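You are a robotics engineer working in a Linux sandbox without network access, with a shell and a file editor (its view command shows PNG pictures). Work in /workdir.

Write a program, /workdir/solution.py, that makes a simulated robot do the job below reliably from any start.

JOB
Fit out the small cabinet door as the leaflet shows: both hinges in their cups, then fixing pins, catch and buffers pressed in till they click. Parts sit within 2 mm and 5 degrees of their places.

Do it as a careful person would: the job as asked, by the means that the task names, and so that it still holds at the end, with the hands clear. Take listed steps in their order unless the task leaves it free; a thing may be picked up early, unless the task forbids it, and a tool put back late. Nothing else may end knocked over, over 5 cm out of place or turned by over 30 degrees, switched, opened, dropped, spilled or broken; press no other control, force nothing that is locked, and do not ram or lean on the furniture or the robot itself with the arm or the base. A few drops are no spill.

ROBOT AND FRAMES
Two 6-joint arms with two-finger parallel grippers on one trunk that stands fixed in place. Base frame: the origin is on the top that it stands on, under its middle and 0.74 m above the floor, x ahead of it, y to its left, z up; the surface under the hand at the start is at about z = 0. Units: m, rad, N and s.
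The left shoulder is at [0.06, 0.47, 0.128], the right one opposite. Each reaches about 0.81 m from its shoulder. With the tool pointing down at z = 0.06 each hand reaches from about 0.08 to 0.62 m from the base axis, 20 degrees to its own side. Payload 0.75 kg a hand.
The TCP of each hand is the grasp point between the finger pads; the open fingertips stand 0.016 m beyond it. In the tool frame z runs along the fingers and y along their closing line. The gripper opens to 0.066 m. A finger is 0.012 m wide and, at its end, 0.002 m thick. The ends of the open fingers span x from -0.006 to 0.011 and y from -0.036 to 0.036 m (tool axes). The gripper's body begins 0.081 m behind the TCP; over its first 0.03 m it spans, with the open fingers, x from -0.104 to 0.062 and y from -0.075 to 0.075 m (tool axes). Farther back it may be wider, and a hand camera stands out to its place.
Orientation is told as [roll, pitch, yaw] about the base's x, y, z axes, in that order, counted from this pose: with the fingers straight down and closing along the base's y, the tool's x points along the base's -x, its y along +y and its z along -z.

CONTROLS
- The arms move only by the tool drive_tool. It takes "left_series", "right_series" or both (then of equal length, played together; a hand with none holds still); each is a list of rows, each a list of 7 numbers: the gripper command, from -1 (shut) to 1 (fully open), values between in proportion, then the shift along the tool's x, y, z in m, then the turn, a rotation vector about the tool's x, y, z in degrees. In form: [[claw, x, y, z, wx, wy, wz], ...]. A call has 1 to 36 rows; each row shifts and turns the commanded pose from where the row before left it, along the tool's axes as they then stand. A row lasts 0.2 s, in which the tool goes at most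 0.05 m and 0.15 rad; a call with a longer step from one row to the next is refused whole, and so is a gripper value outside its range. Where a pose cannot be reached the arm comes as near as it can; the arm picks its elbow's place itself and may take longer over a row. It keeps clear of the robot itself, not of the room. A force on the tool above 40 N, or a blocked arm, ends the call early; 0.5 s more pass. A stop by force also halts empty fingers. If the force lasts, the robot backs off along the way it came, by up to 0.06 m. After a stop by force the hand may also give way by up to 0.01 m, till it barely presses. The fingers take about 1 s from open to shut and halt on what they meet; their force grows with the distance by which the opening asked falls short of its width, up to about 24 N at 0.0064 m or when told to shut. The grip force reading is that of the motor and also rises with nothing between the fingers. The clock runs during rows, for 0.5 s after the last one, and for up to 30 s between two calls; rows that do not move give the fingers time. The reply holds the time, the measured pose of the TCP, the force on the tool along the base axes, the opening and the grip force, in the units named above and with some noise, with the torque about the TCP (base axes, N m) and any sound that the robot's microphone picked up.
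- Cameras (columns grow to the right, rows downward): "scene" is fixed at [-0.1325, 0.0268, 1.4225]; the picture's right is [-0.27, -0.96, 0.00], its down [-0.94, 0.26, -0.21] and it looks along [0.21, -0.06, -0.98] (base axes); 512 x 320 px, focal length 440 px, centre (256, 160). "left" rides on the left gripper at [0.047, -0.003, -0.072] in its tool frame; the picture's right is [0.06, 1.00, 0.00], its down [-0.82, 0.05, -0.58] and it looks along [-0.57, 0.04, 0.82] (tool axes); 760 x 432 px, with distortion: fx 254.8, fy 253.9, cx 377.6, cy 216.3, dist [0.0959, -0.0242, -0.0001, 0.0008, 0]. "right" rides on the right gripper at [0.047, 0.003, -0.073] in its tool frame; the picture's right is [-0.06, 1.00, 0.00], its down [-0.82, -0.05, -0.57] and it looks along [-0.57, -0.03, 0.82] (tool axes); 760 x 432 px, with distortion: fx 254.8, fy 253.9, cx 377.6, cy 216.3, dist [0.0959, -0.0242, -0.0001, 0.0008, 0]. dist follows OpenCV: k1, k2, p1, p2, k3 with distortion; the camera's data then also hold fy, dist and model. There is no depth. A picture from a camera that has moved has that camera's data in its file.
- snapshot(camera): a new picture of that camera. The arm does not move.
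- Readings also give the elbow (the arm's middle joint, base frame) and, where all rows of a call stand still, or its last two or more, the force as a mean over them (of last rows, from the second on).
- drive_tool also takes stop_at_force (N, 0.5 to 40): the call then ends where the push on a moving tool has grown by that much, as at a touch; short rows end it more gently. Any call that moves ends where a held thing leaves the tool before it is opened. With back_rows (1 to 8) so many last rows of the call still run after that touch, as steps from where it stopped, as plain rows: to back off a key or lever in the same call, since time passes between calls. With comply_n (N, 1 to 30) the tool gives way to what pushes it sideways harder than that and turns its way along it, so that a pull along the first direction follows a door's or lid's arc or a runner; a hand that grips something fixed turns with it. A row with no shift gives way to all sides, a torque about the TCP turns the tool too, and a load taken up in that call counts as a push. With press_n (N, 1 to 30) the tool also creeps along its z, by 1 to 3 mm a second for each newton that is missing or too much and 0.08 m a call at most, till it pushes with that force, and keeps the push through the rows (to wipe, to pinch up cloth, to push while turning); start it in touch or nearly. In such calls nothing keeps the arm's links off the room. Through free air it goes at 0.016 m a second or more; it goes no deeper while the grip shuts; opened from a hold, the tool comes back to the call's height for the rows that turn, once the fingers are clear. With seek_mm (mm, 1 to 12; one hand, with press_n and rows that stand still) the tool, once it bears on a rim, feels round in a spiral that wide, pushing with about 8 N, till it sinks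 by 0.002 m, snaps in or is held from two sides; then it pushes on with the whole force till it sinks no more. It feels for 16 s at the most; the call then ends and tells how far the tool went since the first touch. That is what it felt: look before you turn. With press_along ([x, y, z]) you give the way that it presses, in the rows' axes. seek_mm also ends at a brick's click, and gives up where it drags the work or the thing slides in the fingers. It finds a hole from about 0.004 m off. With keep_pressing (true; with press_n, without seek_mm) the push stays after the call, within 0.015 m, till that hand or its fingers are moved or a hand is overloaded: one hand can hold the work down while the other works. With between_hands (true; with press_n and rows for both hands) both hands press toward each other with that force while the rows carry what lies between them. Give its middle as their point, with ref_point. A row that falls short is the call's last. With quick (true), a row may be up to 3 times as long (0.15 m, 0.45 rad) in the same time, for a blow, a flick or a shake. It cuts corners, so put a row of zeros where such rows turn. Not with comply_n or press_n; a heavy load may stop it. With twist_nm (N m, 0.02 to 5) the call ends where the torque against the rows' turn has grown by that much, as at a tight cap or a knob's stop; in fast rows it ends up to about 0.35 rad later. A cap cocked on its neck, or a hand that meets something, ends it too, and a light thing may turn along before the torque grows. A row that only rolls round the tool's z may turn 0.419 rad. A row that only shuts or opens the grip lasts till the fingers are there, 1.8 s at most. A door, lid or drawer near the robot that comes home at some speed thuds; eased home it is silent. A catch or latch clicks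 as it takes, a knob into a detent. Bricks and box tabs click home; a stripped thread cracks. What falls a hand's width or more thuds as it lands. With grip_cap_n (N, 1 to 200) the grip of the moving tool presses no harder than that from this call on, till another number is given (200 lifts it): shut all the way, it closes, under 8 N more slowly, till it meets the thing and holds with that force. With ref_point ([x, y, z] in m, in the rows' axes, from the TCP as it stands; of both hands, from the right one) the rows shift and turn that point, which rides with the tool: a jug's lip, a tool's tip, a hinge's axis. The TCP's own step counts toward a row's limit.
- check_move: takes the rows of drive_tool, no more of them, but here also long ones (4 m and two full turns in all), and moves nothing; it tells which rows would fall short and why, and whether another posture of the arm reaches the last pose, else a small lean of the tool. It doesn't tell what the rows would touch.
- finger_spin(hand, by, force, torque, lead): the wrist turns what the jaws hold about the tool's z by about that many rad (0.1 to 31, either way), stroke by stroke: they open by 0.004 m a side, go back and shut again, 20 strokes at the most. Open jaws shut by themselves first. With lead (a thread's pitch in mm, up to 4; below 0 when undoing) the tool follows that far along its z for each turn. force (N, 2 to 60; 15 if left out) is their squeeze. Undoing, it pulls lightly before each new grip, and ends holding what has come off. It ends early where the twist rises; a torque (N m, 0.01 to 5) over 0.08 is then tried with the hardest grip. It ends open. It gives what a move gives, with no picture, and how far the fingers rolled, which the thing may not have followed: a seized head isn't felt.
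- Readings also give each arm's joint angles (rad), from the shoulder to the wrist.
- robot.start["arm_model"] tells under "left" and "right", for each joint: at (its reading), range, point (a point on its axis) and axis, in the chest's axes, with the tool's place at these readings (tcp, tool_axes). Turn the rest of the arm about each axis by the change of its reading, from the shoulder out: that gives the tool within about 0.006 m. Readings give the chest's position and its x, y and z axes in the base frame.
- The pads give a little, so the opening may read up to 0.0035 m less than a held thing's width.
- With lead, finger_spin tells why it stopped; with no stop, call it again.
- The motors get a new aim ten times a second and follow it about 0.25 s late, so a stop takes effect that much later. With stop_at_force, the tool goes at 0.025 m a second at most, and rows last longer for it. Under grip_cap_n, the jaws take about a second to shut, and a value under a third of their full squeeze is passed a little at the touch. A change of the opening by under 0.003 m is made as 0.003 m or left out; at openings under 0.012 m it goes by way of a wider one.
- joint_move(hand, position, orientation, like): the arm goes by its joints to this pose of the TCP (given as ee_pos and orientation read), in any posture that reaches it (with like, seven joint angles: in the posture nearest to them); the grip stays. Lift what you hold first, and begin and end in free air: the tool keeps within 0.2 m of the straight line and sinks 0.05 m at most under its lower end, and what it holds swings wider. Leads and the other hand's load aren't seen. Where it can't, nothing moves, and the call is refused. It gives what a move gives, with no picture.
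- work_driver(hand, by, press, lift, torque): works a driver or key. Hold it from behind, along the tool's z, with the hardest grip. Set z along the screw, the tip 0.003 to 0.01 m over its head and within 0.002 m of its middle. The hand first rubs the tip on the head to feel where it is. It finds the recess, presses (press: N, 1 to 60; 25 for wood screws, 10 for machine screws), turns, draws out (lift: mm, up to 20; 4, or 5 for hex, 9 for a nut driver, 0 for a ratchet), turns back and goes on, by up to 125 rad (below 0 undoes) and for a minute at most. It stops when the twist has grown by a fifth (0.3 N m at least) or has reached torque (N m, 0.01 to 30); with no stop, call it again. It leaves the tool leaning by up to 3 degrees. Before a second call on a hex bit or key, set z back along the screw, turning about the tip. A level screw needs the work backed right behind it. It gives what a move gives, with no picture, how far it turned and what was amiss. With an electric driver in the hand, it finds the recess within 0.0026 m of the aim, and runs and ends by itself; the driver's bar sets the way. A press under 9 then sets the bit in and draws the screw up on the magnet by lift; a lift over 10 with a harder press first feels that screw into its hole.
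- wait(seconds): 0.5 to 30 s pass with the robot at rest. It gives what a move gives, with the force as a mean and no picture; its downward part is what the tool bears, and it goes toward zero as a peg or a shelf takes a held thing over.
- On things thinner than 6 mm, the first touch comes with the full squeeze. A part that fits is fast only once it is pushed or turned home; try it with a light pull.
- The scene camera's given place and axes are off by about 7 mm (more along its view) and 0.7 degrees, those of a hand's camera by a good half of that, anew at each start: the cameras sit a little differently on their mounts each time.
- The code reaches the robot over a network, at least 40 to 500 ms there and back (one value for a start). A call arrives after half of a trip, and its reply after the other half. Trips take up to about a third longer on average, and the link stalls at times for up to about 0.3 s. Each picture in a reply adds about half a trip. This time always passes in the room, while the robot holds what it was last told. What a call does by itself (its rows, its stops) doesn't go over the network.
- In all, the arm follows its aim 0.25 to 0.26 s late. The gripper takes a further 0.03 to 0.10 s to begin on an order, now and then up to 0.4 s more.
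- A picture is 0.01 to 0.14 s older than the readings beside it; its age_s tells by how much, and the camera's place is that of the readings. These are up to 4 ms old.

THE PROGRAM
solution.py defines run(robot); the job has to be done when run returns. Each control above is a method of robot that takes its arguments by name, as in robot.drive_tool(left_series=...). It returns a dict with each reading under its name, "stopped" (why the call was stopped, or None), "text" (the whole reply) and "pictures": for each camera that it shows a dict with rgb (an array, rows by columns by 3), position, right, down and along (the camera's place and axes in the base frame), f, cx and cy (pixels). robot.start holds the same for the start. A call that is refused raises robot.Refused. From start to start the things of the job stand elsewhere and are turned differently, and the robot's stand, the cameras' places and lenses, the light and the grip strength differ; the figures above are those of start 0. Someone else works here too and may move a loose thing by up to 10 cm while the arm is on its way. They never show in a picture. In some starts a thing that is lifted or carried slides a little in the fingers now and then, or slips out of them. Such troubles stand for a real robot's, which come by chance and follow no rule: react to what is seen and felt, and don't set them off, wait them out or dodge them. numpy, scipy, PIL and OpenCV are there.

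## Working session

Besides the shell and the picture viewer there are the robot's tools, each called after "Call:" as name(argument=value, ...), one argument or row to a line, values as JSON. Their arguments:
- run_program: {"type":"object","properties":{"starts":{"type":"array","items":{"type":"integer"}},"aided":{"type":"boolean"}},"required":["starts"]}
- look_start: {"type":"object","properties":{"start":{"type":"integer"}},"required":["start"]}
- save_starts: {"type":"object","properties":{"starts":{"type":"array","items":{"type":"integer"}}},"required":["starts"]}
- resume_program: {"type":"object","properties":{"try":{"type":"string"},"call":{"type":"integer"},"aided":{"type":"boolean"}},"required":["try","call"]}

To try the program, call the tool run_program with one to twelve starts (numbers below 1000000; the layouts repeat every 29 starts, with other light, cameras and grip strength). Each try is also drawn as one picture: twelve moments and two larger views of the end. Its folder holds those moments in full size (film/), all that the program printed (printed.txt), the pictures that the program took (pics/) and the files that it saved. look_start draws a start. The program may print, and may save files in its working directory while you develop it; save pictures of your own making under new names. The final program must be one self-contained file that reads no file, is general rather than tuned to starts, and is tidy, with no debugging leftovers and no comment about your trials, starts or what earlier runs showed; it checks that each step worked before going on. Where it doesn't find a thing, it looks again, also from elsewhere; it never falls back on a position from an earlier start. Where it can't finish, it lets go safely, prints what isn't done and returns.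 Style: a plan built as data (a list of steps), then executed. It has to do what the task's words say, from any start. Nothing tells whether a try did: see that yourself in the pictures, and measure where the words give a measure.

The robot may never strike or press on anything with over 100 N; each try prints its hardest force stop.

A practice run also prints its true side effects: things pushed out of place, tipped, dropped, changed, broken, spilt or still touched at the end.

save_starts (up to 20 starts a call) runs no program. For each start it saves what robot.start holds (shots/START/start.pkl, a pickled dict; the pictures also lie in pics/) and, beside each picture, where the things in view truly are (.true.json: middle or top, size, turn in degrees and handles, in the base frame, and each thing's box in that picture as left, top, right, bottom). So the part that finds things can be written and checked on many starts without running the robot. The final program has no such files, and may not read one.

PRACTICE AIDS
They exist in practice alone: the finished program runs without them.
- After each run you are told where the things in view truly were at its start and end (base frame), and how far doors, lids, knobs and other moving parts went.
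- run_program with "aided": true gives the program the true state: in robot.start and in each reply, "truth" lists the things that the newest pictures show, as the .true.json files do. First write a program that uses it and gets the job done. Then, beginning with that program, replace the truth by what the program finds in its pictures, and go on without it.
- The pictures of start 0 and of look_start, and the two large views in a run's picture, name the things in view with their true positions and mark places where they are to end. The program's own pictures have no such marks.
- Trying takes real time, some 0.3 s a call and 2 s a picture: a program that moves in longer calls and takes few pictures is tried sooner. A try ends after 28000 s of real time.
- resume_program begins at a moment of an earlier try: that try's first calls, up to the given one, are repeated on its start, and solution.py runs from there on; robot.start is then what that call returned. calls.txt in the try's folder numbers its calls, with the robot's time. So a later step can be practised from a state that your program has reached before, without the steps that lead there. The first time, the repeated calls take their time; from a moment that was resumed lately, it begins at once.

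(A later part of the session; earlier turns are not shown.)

Call:
run_program(
  starts=[10,0,13],
  aided=true,
)

```text
start 10: the program ran to its end; ended at 1130 s after 863 calls; force stops 1, the hardest at 51 N; side effects: none; picture: runs/012_start10/film.png
truly, at the start (base frame, m): pin-on hinge middle [0.373, 0.217, 0.015], turned 29.0 degrees; pin-on hinge middle [0.41, 0.355, 0.015], turned -22.0 degrees; fixing pin middle [0.361, -0.378, 0.006], turned -85.0 degrees; fixing pin middle [0.073, -0.071, 0.006], turned -97.0 degrees; fixing pin middle [0.402, -0.351, 0.006], turned 1.0 degrees; door buffer middle [0.186, -0.112, 0.008], turned -21.0 degrees; door buffer middle [0.189, -0.435, 0.008], turned -6.0 degrees; press-in catch middle [0.205, -0.322, 0.008], turned -54.0 degrees; small cabinet door middle [0.33, -0.025, 0.009], turned -90.0 degrees; cabinet door leaflet middle [0.574, 0.086, 0.133], turned -90.0 degrees
truly, at the end (base frame, m): pin-on hinge middle [0.432, 0.065, 0.021], turned -90.0 degrees; pin-on hinge middle [0.431, -0.115, 0.021], turned -90.0 degrees; fixing pin middle [0.402, 0.038, 0.025], turned -146.0 degrees; fixing pin middle [0.402, -0.088, 0.024], turned 168.0 degrees; fixing pin middle [0.402, 0.091, 0.024], turned 77.0 degrees; fixing pin middle [0.402, -0.141, 0.023], turned -104.0 degrees; door buffer middle [0.242, -0.155, 0.019], turned 110.0 degrees; door buffer middle [0.242, 0.105, 0.019], turned 30.0 degrees; press-in catch middle [0.248, -0.025, 0.021], turned -90.0 degrees; cabinet door leaflet middle [0.574, 0.086, 0.133], turned -90.0 degrees; small cabinet door middle [0.33, -0.025, 0.009], turned -90.0 degrees
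hinge 2: the hinge does not find its hole
catch: the fingers did not close on the catch as they should

start 0: the program ran to its end; ended at 1151 s after 799 calls; force stops 0; side effects: none; picture: runs/012_start0/film.png
truly, at the start (base frame, m): pin-on hinge middle [0.099, 0.229, 0.015], turned 80.0 degrees; pin-on hinge middle [0.344, 0.371, 0.015], turned -127.0 degrees; fixing pin middle [0.37, -0.393, 0.006], turned -56.0 degrees; door buffer middle [0.374, -0.156, 0.008], turned 129.0 degrees; press-in catch middle [0.139, -0.1, 0.014], turned -159.0 degrees; small cabinet door middle [0.28, 0.025, 0.009], turned -90.0 degrees; cabinet door leaflet middle [0.563, 0.046, 0.133], turned -87.0 degrees
truly, at the end (base frame, m): pin-on hinge middle [0.382, 0.115, 0.021], turned -90.0 degrees; pin-on hinge middle [0.382, -0.064, 0.021], turned -90.0 degrees; fixing pin middle [0.352, -0.038, 0.023], turned 149.0 degrees; fixing pin middle [0.352, -0.091, 0.025], turned -2.0 degrees; door buffer middle [0.192, -0.104, 0.019], turned 72.0 degrees; press-in catch middle [0.198, 0.026, 0.021], turned -90.0 degrees; small cabinet door middle [0.28, 0.026, 0.009], turned -90.0 degrees
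hinge 1: the hinge has moved
hinge 1: the hinge has moved
buffer 1: no hand gets at the buffer

start 13: the program ran to its end; ended at 948 s after 703 calls; force stops 2, the hardest at 48 N; side effects: none; picture: runs/012_start13/film.png
truly, at the start (base frame, m): pin-on hinge middle [0.328, 0.251, 0.015], turned 95.0 degrees; pin-on hinge middle [0.435, 0.37, 0.015], turned -135.0 degrees; fixing pin middle [0.379, -0.32, 0.006], turned -134.0 degrees; fixing pin middle [0.113, -0.359, 0.006], turned 142.0 degrees; fixing pin middle [0.116, -0.139, 0.006], turned 112.0 degrees; fixing pin middle [0.159, -0.217, 0.006], turned 150.0 degrees; door buffer middle [0.153, -0.023, 0.008], turned 70.0 degrees; door buffer middle [0.149, -0.278, 0.008], turned -141.0 degrees; press-in catch middle [0.236, -0.28, 0.008], turned 48.0 degrees; small cabinet door middle [0.28, 0.025, 0.009], turned -90.0 degrees; cabinet door leaflet middle [0.532, -0.024, 0.133], turned -95.0 degrees
truly, at the end (base frame, m): pin-on hinge middle [0.382, 0.115, 0.021], turned -89.0 degrees; pin-on hinge middle [0.382, -0.065, 0.021], turned -91.0 degrees; fixing pin middle [0.113, -0.359, 0.006], turned 142.0 degrees; fixing pin middle [0.159, -0.217, 0.006], turned 150.0 degrees; door buffer middle [0.192, 0.155, 0.019], turned -90.0 degrees; door buffer middle [0.192, -0.105, 0.019], turned 104.0 degrees; press-in catch middle [0.198, 0.025, 0.021], turned -90.0 degrees; small cabinet door middle [0.28, 0.025, 0.009], turned -90.0 degrees
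fixing pin 3: the right arm was stopped on its way
fixing pin 3: no hand gets at the pin
fixing pin 3: no hand gets at the pin
fixing pin 3: the right arm was stopped on its way
fixing pin 4: no hand gets at the pin
fixing pin 4: no hand gets at the pin
fixing pin 4: what looked like a pin is none
fixing pin 4: no hand gets at the pin
```

```bash
cd /workdir; sed -n 1,190p runs/012_start10/trace.txt | cut -c1-210
```

```text
   0      0  calibrate()
  38     85  survey()
 106    139    loose hinge@[370.0 219.4 16.5] m0.91 yaw-241 zx[-0.01, 0.01, 1.0]
 106    139    loose hinge@[406.2 357.2 15.5] m0.85 yaw69 zx[-0.01, 0.0, 1.0]
 106    139    loose buffer@[186.2 -111.7 7.5] m1.00 yaw-17 zx[1.0, 0.0, -0.0]
 106    139    loose pin@[71.7 -71.1 6.0] m1.00 yaw-98 zx[1.0, -0.01, 0.02]
 106    139    loose pin@[200.0 -239.4 6.0] m1.00 yaw-212 zx[1.0, -0.0, 0.03]
 106    139    loose buffer@[192.0 -434.4 7.4] m1.00 yaw-6 zx[1.0, 0.0, -0.02]
 106    139    loose catch@[208.1 -320.2 7.9] m0.97 yaw36 zx[1.0, 0.0, 0.0]
 106    139    loose pin@[405.0 -347.6 6.0] m0.95 yaw1 zx[1.0, -0.0, 0.0]
 106    139    loose pin@[363.9 -375.0 6.0] m0.76 yaw-87 zx[1.0, -0.01, -0.03]
 106    139    loose buffer@[425.4 377.7 7.6] m0.51 yaw-104 zx[1.0, 0.0, -0.01]
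 106    139    loose buffer@[373.3 336.0 7.6] m0.42 yaw-11 zx[1.0, -0.01, 0.01]
 106    139    loose pin@[154.7 -421.7 6.1] m0.41 yaw-237 zx[1.0, 0.01, 0.02]
 106    139  fit(hinge 1)
 106    139   inspect(hinge@[370.0 219.4 16.5] m0.91 yaw-241 zx[-0.01, 0.01, 1.0])
 108    159    moved right [300.0 -400.0 230.0] az10 t0
 110    162    moved left [400.2 200.7 115.0] az-39 t12
 111    162    look left[398.3 200.3 116.5] w66.0 F[-2.3, 3.4, -1.1] drift [0.0 0.0 0.0]
 111    162    found hinge@[370.5 219.1 16.4] m0.91 yaw-241 zx[-0.01, 0.01, 1.0]
 111    162    measure(hinge@[370.5 219.1 16.4] m0.91 yaw-241 zx[-0.01, 0.01, 1.0], )
 113    166     moved left [361.4 133.1 75.4] az-99 t48
 114    166     look left[360.4 132.2 74.0] w66.0 F[-3.3, 5.3, 0.4] drift [-0.2 -0.4 -1.0]
 114    166     fit hinge@[370.3 219.0 14.6] m0.83 yaw-241 zx[-0.03, 0.01, 1.0] moved [-0.2 -0.1 -1.8] [-1.2, -0.5, -0.2]
 114    166     fit hinge@[370.2 219.0 14.9] m0.86 yaw-241 zx[-0.01, 0.0, 1.0] moved [-0.1 -0.0 -0.2] [-0.7, -0.2, 0.1]
 114    166    measure -> hinge@[370.2 219.0 14.9] m0.86 yaw-241 zx[-0.01, 0.0, 1.0] 
 114    166   inspect -> hinge@[370.2 219.0 14.9] m0.86 yaw-241 zx[-0.01, 0.0, 1.0] 
 114    166   fitting_holds(hinge@[370.2 219.0 14.9] m0.86 yaw-241 zx[-0.01, 0.0, 1.0], [410.4 68.2 18.0] az-180 t0) -> <5:<2:1.0000 hold(left (23, 0, 13) w16.2 f1 l25 g6.5)>> 0.0s
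 114    166   stage(hinge@[370.2 219.0 14.9] m0.86 yaw-241 zx[-0.01, 0.0, 1.0], <5:<2:1.0000 hold(left (23, 0, 13) w16.2 f1 l25 g6.5)>>)
 114    166    spots(hinge@[370.2 219.0 14.9] m0.86 yaw-241 zx[-0.01, 0.0, 1.0], <5:<2:1.0000 hold(left (23, 0, 13) w16.2 f1 l25 g6.5)>>) -> <216:<2:1.3068 [333.8 -13.6 29.5] az30 t0>> 0.5s
 114    166    fetchings(hinge@[370.2 219.0 14.9] m0.86 yaw-241 zx[-0.01, 0.0, 1.0]) -> <96:<2:1.0000 hold(left (23, 0, 13) w16.2 f1 l0 g6.5)>> 0.2s
 114    166    pick(hinge@[370.2 219.0 14.9] m0.86 yaw-241 zx[-0.01, 0.0, 1.0], <4:hold(left (23, 0, 13) w16.2 f1 l0 g6.5)>)
 117    177     moved left [366.1 226.4 56.2] az119 t0
 118    177     look left[366.1 226.4 56.6] w29.0 F[2.5, -2.8, -0.7] drift [0.0 0.0 0.0]
 118    177     fit hinge@[370.6 219.3 16.2] m0.85 yaw-241 zx[0.01, 0.0, 1.0] moved [0.4 0.3 1.3] [1.3, 0.8, 0.4]
 119    178     settle([366.6 226.5 51.6] az119 t0) -> 0.0010 left[365.7 226.5 51.1] w29.0 F[-1.0, 0.5, 1.6]
 120    179     lower(left[365.7 226.5 51.1] w29.0 F[-1.0, 0.5, 1.6], [366.6 226.5 39.6] az119 t0) -> 0.0004 left[367.2 226.6 40.0] w29.0 F[0.2, -0.2, 2.0]
 121    181     settle([366.6 226.5 38.6] az119 t0) -> 0.0006 left[366.8 225.9 38.8] w29.0 F[0.3, 0.6, 0.8]
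 122    181     lower(left[366.8 225.9 38.8] w29.0 F[0.3, 0.6, 0.8], [366.6 226.5 35.6] az119 t0) -> -0.0001 left[366.7 226.1 35.5] w29.0 F[1.1, -0.2, 1.1]
 124    184    pick -> left[367.1 226.9 62.6] w15.2 F[-0.8, 0.0, -2.9] 
 124    184    lay_down(left[367.1 226.9 62.6] w15.2 F[-0.8, 0.0, -2.9], <216:<2:1.3068 [333.8 -13.6 29.5] az30 t0>>)
 127    195     moved left [311.3 -26.8 73.9] az-150 t1
 128    195      look left[311.6 -27.2 76.5] w15.2 F[-3.2, 6.6, -1.1] drift [0.3 -0.0 -0.2]
 128    195      fit hinge@[318.3 -23.8 56.3] m0.72 yaw-150 zx[0.05, 0.01, 1.0] moved [-0.4 -0.3 -1.5] [-1.7, 2.1, -0.1]
 128    195     look_in_hand(left[311.4 -27.2 76.8] w15.2 F[-3.2, 6.6, -1.1]) -> 0.7174 left[311.6 -27.2 76.5] w15.2 F[-3.2, 6.6, -1.1]
 129    197     lower(left[311.6 -27.2 76.5] w15.2 F[-3.2, 6.6, -1.1], [311.3 -26.8 55.6] az-150 t1) -> 0.0006 left[311.2 -26.8 56.1] w15.2 F[0.2, -0.5, 0.3]
 131    199     let_go(left[311.2 -26.8 56.1] w15.2 F[0.2, -0.5, 0.3]) -> hinge@[318.0 -22.9 35.9] m1.00 yaw-150 zx[0.05, 0.01, 1.0] left[310.7 -26.5 84.9] w24.1 F[0.0, 0.3, -1.9]
 131    199    lay_down -> hinge@[318.0 -22.9 35.9] m1.00 yaw-150 zx[0.05, 0.01, 1.0] left[310.7 -26.5 84.9] w24.1 F[0.0, 0.3, -1.9]
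 131    199   stage -> hinge@[318.0 -22.9 35.9] m1.00 yaw-150 zx[0.05, 0.01, 1.0] 
 131    199   inspect(hinge@[318.0 -22.9 35.9] m1.00 yaw-150 zx[0.05, 0.01, 1.0])
 134    204    moved left [289.0 -2.4 134.4] az138 t12
 135    204    look left[289.6 -2.7 135.5] w66.0 F[1.0, -1.4, -1.4] drift [0.3 -0.2 -0.0]
 135    204    found hinge@[318.1 -23.1 33.4] m0.50 yaw-150 zx[-0.01, 0.01, 1.0]
 135    204    measure(hinge@[318.1 -23.1 33.4] m0.50 yaw-150 zx[-0.01, 0.01, 1.0], )
 138    218     moved left [302.2 62.0 92.4] az98 t48
 139    218     look left[301.2 62.0 91.4] w66.0 F[2.8, -3.4, -1.1] drift [-0.3 0.1 -0.6]
 139    218     fit hinge@[318.0 -22.7 33.7] m0.63 yaw-150 zx[-0.01, -0.02, 1.0] moved [-0.1 0.4 0.3] [1.5, 1.2, -0.1]
 139    218     fit hinge@[318.1 -22.9 33.1] m0.57 yaw-150 zx[-0.0, -0.0, 1.0] moved [0.1 -0.2 -0.0] [0.2, -0.0, 0.1]
 139    218    measure -> hinge@[318.1 -22.9 33.1] m0.57 yaw-150 zx[-0.0, -0.0, 1.0] 
 139    218   inspect -> hinge@[318.1 -22.9 33.1] m0.57 yaw-150 zx[-0.0, -0.0, 1.0] 
 139    218   pick(hinge@[318.1 -22.9 33.1] m0.57 yaw-150 zx[-0.0, -0.0, 1.0], <4:hold(left (23, 0, 13) w16.2 f1 l25 g6.5)>)
 142    228    moved left [313.4 -25.7 75.6] az-150 t25
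 143    228    look left[315.5 -25.0 76.0] w29.0 F[-3.7, 6.1, -1.0] drift [0.4 -0.3 -0.3]
 143    228    fit hinge@[318.3 -23.1 33.1] m0.64 yaw-150 zx[0.01, 0.01, 1.0] moved [0.2 -0.2 -0.0] [-0.7, 0.2, -0.1]
 144    229    settle([313.6 -25.7 69.6] az-150 t25) -> 0.0012 left[313.6 -24.7 69.0] w29.0 F[-3.8, 5.6, -0.7]
 145    231    lower(left[313.6 -24.7 69.0] w29.0 F[-3.8, 5.6, -0.7], [313.6 -25.7 57.6] az-150 t25) -> -0.0004 left[312.9 -25.7 57.2] w29.0 F[4.0, -6.5, -0.5]
 145    231    settle([313.6 -25.7 56.6] az-150 t25) -> 0.0008 left[312.9 -25.7 57.2] w29.0 F[4.0, -6.5, -0.5]
 146    232    lower(left[312.9 -25.7 57.2] w29.0 F[4.0, -6.5, -0.5], [313.6 -25.7 53.6] az-150 t25) -> -0.0012 left[313.5 -25.5 52.4] w29.0 F[-3.8, 4.6, 0.1]
 148    235   pick -> left[313.5 -24.7 79.7] w15.2 F[-0.7, -0.6, -3.2] 
 148    235   insert(left[313.5 -24.7 79.7] w15.2 F[-0.7, -0.6, -3.2], [410.4 68.2 18.0] az-180 t0)
 150    241    moved left [433.4 68.4 64.4] az0 t25
 151    241     look left[433.7 67.7 62.7] w15.2 F[0.8, -2.6, 0.5] drift [0.7 -0.2 -0.9]
 151    241     fit hinge@[427.9 68.3 43.2] m0.55 yaw1 zx[-0.01, 0.01, 1.0] moved [-0.4 0.2 -0.4] [0.1, -0.2, 0.4]
 151    241    look_in_hand(left[433.0 67.9 63.6] w15.2 F[0.8, -2.6, 0.5]) -> 0.5514 left[433.7 67.7 62.7] w15.2 F[0.8, -2.6, 0.5]
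 159    251    settle([433.9 68.2 56.7] az0 t24, [35.7 0.1 22.0]) -> 0.0016 left[433.5 68.8 55.0] w15.2 F[1.6, -1.1, -0.4]
 160    251     look left[433.2 69.3 55.1] w15.2 F[1.6, -1.1, -0.4] drift [0.3 0.3 -0.8]
 160    251     fit hinge@[427.4 69.0 36.3] m0.62 yaw-0 zx[-0.01, -0.01, 1.0] moved [-0.6 -0.3 0.7] [-0.4, 1.0, -0.1]
 160    251    look_in_hand(left[433.5 68.8 55.0] w15.2 F[1.6, -1.1, -0.4]) -> 0.6184 left[433.2 69.3 55.1] w15.2 F[1.6, -1.1, -0.4]
 162    253    settle([434.2 68.5 55.1] az0 t25, [36.1 -0.3 20.7]) -> 0.0007 left[434.4 68.5 55.4] w15.2 F[1.9, -1.9, -0.7]
 163    255    lower(left[434.4 68.5 55.4] w15.2 F[1.9, -1.9, -0.7], [434.2 68.5 46.1] az0 t25, 0.0020) -> -0.0002 left[433.3 69.2 45.9] w15.2 F[-0.8, 1.8, 0.6]
 164    256    lower(left[433.3 69.2 45.9] w15.2 F[-0.8, 1.8, 0.6], [434.2 68.5 40.6] az0 t25, 0.0020) -> 0.0001 left[434.1 68.6 40.7] w15.2 F[-3.1, 2.1, 3.2]
 166    258    let_go(left[434.1 68.6 40.7] w15.2 F[-3.1, 2.1, 3.2]) -> hinge@[427.9 68.6 21.7] m1.00 yaw0 zx[-0.0, 0.0, 1.0] left[435.0 68.8 68.1] w24.1 F[0.2, 0.7, -2.6]
 166    258   insert -> hinge@[428.1 68.4 21.6] m1.00 yaw0 zx[0.0, 0.0, 1.0] left[435.0 68.8 68.1] w24.1 F[0.2, 0.7, -2.6]
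 166    258  fit(hinge 2)
 166    258   inspect(hinge@[406.2 357.2 15.5] m0.85 yaw69 zx[-0.01, 0.0, 1.0])
 169    263    moved left [441.2 362.8 114.0] az2 t12
 170    263    look left[441.3 362.6 112.7] w66.0 F[-1.9, 0.9, -0.4] drift [0.0 0.0 0.0]
 170    263    found hinge@[405.8 357.1 16.1] m0.87 yaw69 zx[-0.01, 0.0, 1.0]
 170    263    measure(hinge@[405.8 357.1 16.1] m0.87 yaw69 zx[-0.01, 0.0, 1.0], )
 172    267     moved left [467.2 418.1 75.1] az42 t48
 173    267     look left[466.3 419.2 75.8] w66.0 F[-4.8, -0.5, -0.1] drift [0.0 0.0 0.0]
 173    267     fit hinge@[405.8 357.0 16.0] m0.79 yaw69 zx[-0.01, 0.0, 1.0] moved [-0.0 -0.0 -0.1] [0.1, -0.1, -0.0]
 173    267     fit hinge@[405.7 356.9 15.3] m0.77 yaw69 zx[-0.01, 0.0, 1.0] moved [-0.1 -0.2 0.2] [-0.3, 0.2, 0.0]
 173    267    measure -> hinge@[405.7 356.9 15.3] m0.77 yaw69 zx[-0.01, 0.0, 1.0] 
 173    267   inspect -> hinge@[405.7 356.9 15.3] m0.77 yaw69 zx[-0.01, 0.0, 1.0] 
 173    267   fitting_holds(hinge@[405.7 356.9 15.3] m0.77 yaw69 zx[-0.01, 0.0, 1.0], [411.9 -111.8 18.0] az-180 t0) -> <4:<2:1.0000 hold(right (23, 0, 13) w16.2 f1 l25 g6.5)>> 0.0s
 173    267   stage(hinge@[405.7 356.9 15.3] m0.77 yaw69 zx[-0.01, 0.0, 1.0], <4:<2:1.0000 hold(right (23, 0, 13) w16.2 f1 l25 g6.5)>>)
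 173    267    spots(hinge@[405.7 356.9 15.3] m0.77 yaw69 zx[-0.01, 0.0, 1.0], <4:<2:1.0000 hold(right (23, 0, 13) w16.2 f1 l25 g6.5)>>) -> <216:<2:1.3068 [303.4 -31.5 29.5] az-150 t0>> 0.6s
 173    267    fetchings(hinge@[405.7 356.9 15.3] m0.77 yaw69 zx[-0.01, 0.0, 1.0]) -> <96:<2:1.0000 hold(left (23, 0, 13) w16.2 f1 l0 g6.5)>> 0.2s
 173    267    pick(hinge@[405.7 356.9 15.3] m0.77 yaw69 zx[-0.01, 0.0, 1.0], <4:hold(left (23, 0, 13) w16.2 f1 l0 g6.5)>)
 175    271     moved left [408.8 364.7 56.7] az69 t0
 176    271     look left[410.8 364.0 59.2] w29.0 F[4.1, -1.5, -0.5] drift [0.0 0.0 0.0]
 176    271     fit hinge@[405.6 357.1 15.9] m0.85 yaw69 zx[-0.0, -0.0, 1.0] moved [-0.1 0.3 0.5] [0.2, -0.1, 0.1]
 177    272     settle([408.6 364.9 51.2] az69 t0) -> 0.0013 left[407.2 364.8 51.0] w29.0 F[2.4, -1.4, -0.5]
 178    274     lower(left[407.2 364.8 51.0] w29.0 F[2.4, -1.4, -0.5], [408.6 364.9 39.2] az69 t0) -> -0.0003 left[408.4 365.7 39.0] w29.0 F[0.6, 1.1, 0.7]
 180    276     settle([408.6 364.9 38.2] az69 t0) -> 0.0007 left[408.5 364.4 37.7] w29.0 F[0.3, -0.4, 0.4]
 181    277     lower(left[408.5 364.4 37.7] w29.0 F[0.3, -0.4, 0.4], [408.6 364.9 35.2] az69 t0) -> 0.0011 left[409.8 363.6 36.3] w29.0 F[-1.7, -0.4, 0.8]
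 183    279    pick -> left[409.1 363.9 65.4] w15.2 F[-0.1, 0.9, -2.3] 
 183    279    lay_down(left[409.1 363.9 65.4] w15.2 F[-0.1, 0.9, -2.3], <216:<2:1.3068 [303.4 -31.5 29.5] az-150 t0>>)
 185    283     moved left [325.2 -18.7 74.7] az30 t0
 186    283      look left[325.8 -17.9 73.2] w15.2 F[-3.1, 5.7, -1.6] drift [0.7 0.0 -0.3]
 186    283      fit hinge@[319.4 -21.9 52.5] m0.70 yaw30 zx[0.06, -0.0, 1.0] moved [0.4 0.2 -1.5] [1.9, -3.0, -0.1]
 186    283     look_in_hand(left[325.2 -18.0 73.6] w15.2 F[-3.1, 5.7, -1.6]) -> 0.7017 left[325.8 -17.9 73.2] w15.2 F[-3.1, 5.7, -1.6]
 187    285     lower(left[325.8 -17.9 73.2] w15.2 F[-3.1, 5.7, -1.6], [325.2 -18.7 56.8] az30 t0) -> 0.0019 left[325.0 -19.1 58.7] w15.2 F[0.4, 0.4, 0.4]
 189    287     let_go(left[325.0 -19.1 58.7] w15.2 F[0.4, 0.4, 0.4]) -> hinge@[318.9 -22.6 37.7] m1.00 yaw31 zx[0.07, 0.01, 1.0] left[325.0 -19.9 89.3] w24.1 F[0.9, 0.4, -2.9]
 189    287    lay_down -> hinge@[318.9 -22.6 37.7] m1.00 yaw31 zx[0.07, 0.01, 1.0] left[325.0 -19.9 89.3] w24.1 F[0.9, 0.4, -2.9]
 189    287   stage -> hinge@[318.9 -22.6 37.7] m1.00 yaw31 zx[0.07, 0.01, 1.0] 
 189    287   inspect(hinge@[318.9 -22.6 37.7] m1.00 yaw31 zx[0.07, 0.01, 1.0])
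 192    290    moved left [344.1 2.4 136.2] az38 t12
 193    290    look left[344.2 2.7 139.9] w65.7 F[5.0, -6.1, 1.2] drift [0.2 0.2 -0.5]
 193    290    found hinge@[324.7 -18.8 31.1] m0.79 yaw31 zx[-0.42, 0.02, 0.91]
 193    290    measure(hinge@[324.7 -18.8 31.1] m0.79 yaw31 zx[-0.42, 0.02, 0.91], )
 193    290     fit hinge@[325.1 -18.8 33.0] m0.77 yaw31 zx[-0.41, 0.0, 0.91] moved [0.3 0.0 -0.1] [0.0, 0.1, 0.1]
 193    290    measure -> hinge@[325.1 -18.8 33.0] m0.77 yaw31 zx[-0.41, 0.0, 0.91] 
 193    290   inspect -> hinge@[325.1 -18.8 33.0] m0.77 yaw31 zx[-0.41, 0.0, 0.91] 
 193    290   pick(hinge@[325.1 -18.8 33.0] m0.77 yaw31 zx[-0.41, 0.0, 0.91], <4:hold(right (23, 0, 13) w16.2 f1 l25 g6.5)>)
 195    295    moved left [300.0 400.0 230.0] az-10 t0
 197    299    moved right [332.6 -14.3 72.4] az31 t25
 198    299    look right[329.3 -14.5 73.7] w29.0 F[-1.8, -3.3, 0.2] drift [0.5 -0.4 -0.0]
 198    299    fit hinge@[324.7 -19.8 31.8] m0.54 yaw32 zx[-0.41, -0.01, 0.91] moved [-0.4 -1.0 -1.2] [-0.8, -0.3, 0.6]
 200    301    settle([332.0 -15.0 65.2] az32 t25) -> 0.0009 right[332.9 -15.0 65.2] w29.0 F[-1.0, -3.1, -0.5]
 201    303    lower(right[332.9 -15.0 65.2] w29.0 F[-1.0, -3.1, -0.5], [332.0 -15.0 53.2] az32 t25) -> 0.0018 right[333.5 -14.1 55.0] w29.0 F[0.1, 1.3, 1.4]
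 202    304    settle([332.0 -15.0 52.2] az32 t25) -> 0.0006 right[332.4 -14.7 52.7] w29.0 F[-0.7, -0.1, 0.5]
 203    305    lower(right[332.4 -14.7 52.7] w29.0 F[-0.7, -0.1, 0.5], [332.0 -15.0 49.2] az32 t25) -> 0.0006 right[332.3 -15.0 49.7] w29.0 F[0.3, 0.9, 2.2]
 205    307   pick -> right[332.3 -16.3 76.2] w15.2 F[-0.5, -1.0, -2.3] 
 205    307   insert(right[332.3 -16.3 76.2] w15.2 F[-0.5, -1.0, -2.3], [411.9 -111.8 18.0] az-180 t0)
 207    309    moved right [430.8 -111.6 64.1] az0 t49
 208    309     look right[428.7 -109.8 63.7] w15.2 F[2.0, 4.4, -2.1] drift [-0.7 -0.3 -0.4]
 208    309     fit hinge@[431.1 -110.0 42.3] m0.46 yaw0 zx[0.01, -0.0, 1.0] moved [3.7 -0.0 -2.3] [-0.1, -1.0, -0.5]
 208    309    look_in_hand(right[429.3 -109.5 64.1] w15.2 F[2.0, 4.4, -2.1]) -> 0.4558 right[428.7 -109.8 63.7] w15.2 F[2.0, 4.4, -2.1]
 213    315    settle([427.4 -111.6 58.4] az1 t48, [37.5 0.1 12.7]) -> 0.0005 right[427.5 -111.4 58.3] w15.2 F[0.3, 0.8, -0.8]
 214    315     look right[427.7 -111.5 58.6] w15.2 F[0.3, 0.8, -0.8] drift [-0.5 -0.4 -0.1]
 214    315     fit hinge@[430.3 -111.7 36.9] m0.41 yaw0 zx[0.02, -0.0, 1.0] moved [0.8 -0.2 0.3] [-0.1, -1.6, -0.2]
 214    315    look_in_hand(right[427.5 -111.4 58.3] w15.2 F[0.3, 0.8, -0.8]) -> 0.4124 right[427.7 -111.5 58.6] w15.2 F[0.3, 0.8, -0.8]
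 218    320    settle([427.3 -111.5 57.2] az1 t47, [36.8 -0.1 13.7]) -> 0.0005 right[426.8 -111.8 57.8] w15.2 F[0.8, -0.2, -0.8]
 219    322    lower(right[426.8 -111.8 57.8] w15.2 F[0.8, -0.2, -0.8], [427.3 -111.5 48.2] az1 t47, 0.0020) -> 0.0038 right[429.6 -112.0 51.9] w15.2 F[1.4, 2.0, 2.8]
 221    323     look right[427.3 -112.6 56.2] w15.2 F[-0.4, -0.8, -3.0] drift [0.2 0.1 -0.5]
 221    323     fit hinge@[430.4 -113.4 35.0] m0.49 yaw0 zx[0.03, 0.0, 1.0] moved [1.0 -0.7 -0.0] [0.4, -2.0, -0.0]
 221    323    look_in_hand(right[426.6 -113.0 56.6] w15.2 F[-0.4, -0.8, -3.0]) -> 0.4879 right[427.3 -112.6 56.2] w15.2 F[-0.4, -0.8, -3.0]
 227    330    settle([427.0 -110.6 58.3] az1 t45, [36.2 -0.7 15.2]) -> 0.0008 right[426.3 -111.4 58.9] w15.2 F[-0.6, -1.6, 0.0]
 228    330     look right[426.0 -111.5 59.2] w15.2 F[-0.6, -1.6, 0.0] drift [-0.1 0.0 -0.2]
 228    330     fit hinge@[429.0 -112.0 37.7] m0.47 yaw1 zx[0.02, 0.02, 1.0] moved [0.0 0.1 0.0] [0.3, -0.1, 0.4]
 228    330    look_in_hand(right[426.3 -111.4 58.9] w15.2 F[-0.6, -1.6, 0.0]) -> 0.4742 right[426.0 -111.5 59.2] w15.2 F[-0.6, -1.6, 0.0]
 235    339    settle([427.0 -110.6 57.3] az1 t45, [36.2 -0.7 15.2]) -> 0.0008 right[426.2 -111.6 57.7] w15.2 F[0.2, 0.0, -1.6]
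 236    341    lower(right[426.2 -111.6 57.7] w15.2 F[0.2, 0.0, -1.6], [427.0 -110.6 48.3] az1 t45, 0.0020) -> 0.0049 right[428.5 -110.3 53.1] w15.2 F[-2.9, -5.0, 4.4]
 238    342     look right[427.2 -111.7 58.0] w15.2 F[-0.4, 0.2, -3.1] drift [-0.1 0.0 -0.4]
 238    342     fit hinge@[429.8 -112.8 36.5] m0.45 yaw1 zx[-0.02, -0.0, 1.0] moved [0.1 -0.2 -0.0] [0.1, 1.0, 0.8]
 238    342    look_in_hand(right[427.2 -111.7 58.2] w15.2 F[-0.4, 0.2, -3.1]) -> 0.4535 right[427.2 -111.7 58.0] w15.2 F[-0.4, 0.2, -3.1]
 239    343    settle([426.0 -111.4 58.2] az1 t46, [36.2 -1.1 14.9]) -> 0.0006 right[426.7 -111.5 58.0] w15.2 F[-0.8, -0.3, -1.6]
 240    343     look right[426.7 -111.3 58.3] w15.2 F[-0.8, -0.3, -1.6] drift [-0.2 0.2 -0.1]
 240    343     fit hinge@[429.2 -112.4 36.4] m0.47 yaw1 zx[-0.02, 0.02, 1.0] moved [0.1 0.0 -0.0] [0.5, -0.1, 0.6]
 240    343    look_in_hand(right[426.7 -111.5 58.0] w15.2 F[-0.8, -0.3, -1.6]) -> 0.4733 right[426.7 -111.3 58.3] w15.2 F[-0.8, -0.3, -1.6]
 245    349    settle([426.0 -111.2 57.2] az0 t46, [36.1 -1.1 15.0]) -> 0.0006 right[426.6 -111.3 57.4] w15.2 F[0.9, -0.2, -0.3]
 246    351    lower(right[426.6 -111.3 57.4] w15.2 F[0.9, -0.2, -0.3], [426.0 -111.2 48.2] az0 t46, 0.0020) -> 0.0053 right[427.0 -111.2 53.5] w15.2 F[-1.6, -1.6, 5.1]
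 248    352     look right[425.9 -110.9 57.3] w15.2 F[0.5, 0.0, -2.6] drift [-0.2 -0.1 -0.2]
 248    352     fit hinge@[429.1 -112.3 36.0] m0.47 yaw1 zx[-0.0, 0.0, 1.0] moved [0.1 -0.0 0.1] [0.4, -0.1, 0.4]
 248    352    look_in_hand(right[425.9 -110.6 57.4] w15.2 F[0.5, 0.0, -2.6]) -> 0.4704 right[425.9 -110.9 57.3] w15.2 F[0.5, 0.0, -2.6]
 254    359    settle([427.6 -109.9 58.2] az0 t46, [36.0 -1.2 15.0]) -> 0.0007 right[427.6 -109.9 57.8] w15.2 F[-0.8, -2.4, -0.2]
 255    359     look right[427.9 -110.0 57.7] w15.2 F[-0.8, -2.4, -0.2] drift [0.1 -0.1 -0.3]
 255    359     fit hinge@[431.1 -111.2 36.2] m0.48 yaw2 zx[0.01, 0.02, 1.0] moved [-0.1 0.1 -0.1] [0.7, 0.2, 0.9]
 255    359    look_in_hand(right[427.6 -109.9 57.8] w15.2 F[-0.8, -2.4, -0.2]) -> 0.4785 right[427.9 -110.0 57.7] w15.2 F[-0.8, -2.4, -0.2]
 263    369    settle([427.7 -109.7 57.2] az0 t46, [36.0 -1.1 15.0]) -> 0.0016 right[427.5 -109.2 57.9] w15.2 F[0.6, 0.2, -1.6]
 264    370    lower(right[427.5 -109.2 57.9] w15.2 F[0.6, 0.2, -1.6], [427.7 -109.7 48.2] az0 t46, 0.0020) -> 0.0056 right[429.3 -108.3 53.8] w15.2 F[-2.1, -3.4, 2.9]
 266    371     look right[426.8 -108.7 61.4] w15.2 F[0.7, -0.7, -3.0] drift [-0.0 0.3 -0.1]
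 266    371     fit hinge@[429.9 -111.0 40.2] m0.51 yaw1 zx[0.0, 0.01, 1.0] moved [0.1 -0.1 0.0] [0.7, -0.1, 0.8]
 266    371    look_in_hand(right[426.9 -109.1 61.3] w15.2 F[0.7, -0.7, -3.0]) -> 0.5072 right[426.8 -108.7 61.4] w15.2 F[0.7, -0.7, -3.0]
 269    375    settle([425.8 -108.3 58.1] az0 t46, [36.0 -1.3 15.0]) -> 0.0004 right[425.9 -108.7 57.7] w15.2 F[-1.1, -0.4, -1.4]
 270    375     look right[426.0 -108.8 57.5] w15.2 F[-1.1, -0.4, -1.4] drift [0.1 0.1 -0.4]
 270    375     fit hinge@[429.2 -110.8 36.1] m0.49 yaw1 zx[-0.0, 0.01, 1.0] moved [0.1 0.1 -0.0] [0.1, -0.1, 0.2]
 270    375    look_in_hand(right[425.9 -108.7 57.7] w15.2 F[-1.1, -0.4, -1.4]) -> 0.4876 right[426.0 -108.8 57.5] w15.2 F[-1.1, -0.4, -1.4]
 270    375    settle([425.8 -108.4 57.1] az0 t46, [35.9 -1.2 15.1]) -> 0.0005 right[426.0 -108.8 57.5] w15.2 F[-1.1, -0.4, -1.4]
 271    377    lower(right[426.0 -108.8 57.5] w15.2 F[-1.1, -0.4, -1.4], [425.8 -108.4 48.1] az0 t46, 0.0020) -> 0.0052 right[427.8 -107.8 53.3] w15.2 F[-3.1, -5.4, 5.7]
 272    378   !! insert the hinge does not find its hole
 272    378  !! fit the hinge does not find its hole
 272    378  recover()
 273    379   spots(hinge@[12.7 -0.9 17.1] m0.00 yaw-0 zx[0.71, -0.08, -0.7], <0:>) -> <216:<2:0.0198 [300.9 -22.7 29.5] az-180 t0>> 0.0s
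 273    379   lay_down(right[425.5 -109.9 87.1] w15.2 F[0.4, 0.0, -2.8], <216:<2:0.0198 [300.9 -22.7 29.5] az-180 t0>>)
 275    384    moved right [316.4 -25.7 76.1] az90 t46
 276    384     look right[315.7 -24.3 73.7] w15.2 F[0.5, 1.0, 0.2] drift [0.1 0.3 -0.5]
 276    384     fit hinge@[318.8 -21.1 52.0] m0.29 yaw-269 zx[-0.0, 0.01, 1.0] moved [-0.4 1.0 -0.1] [0.6, 0.8, -0.2]
```

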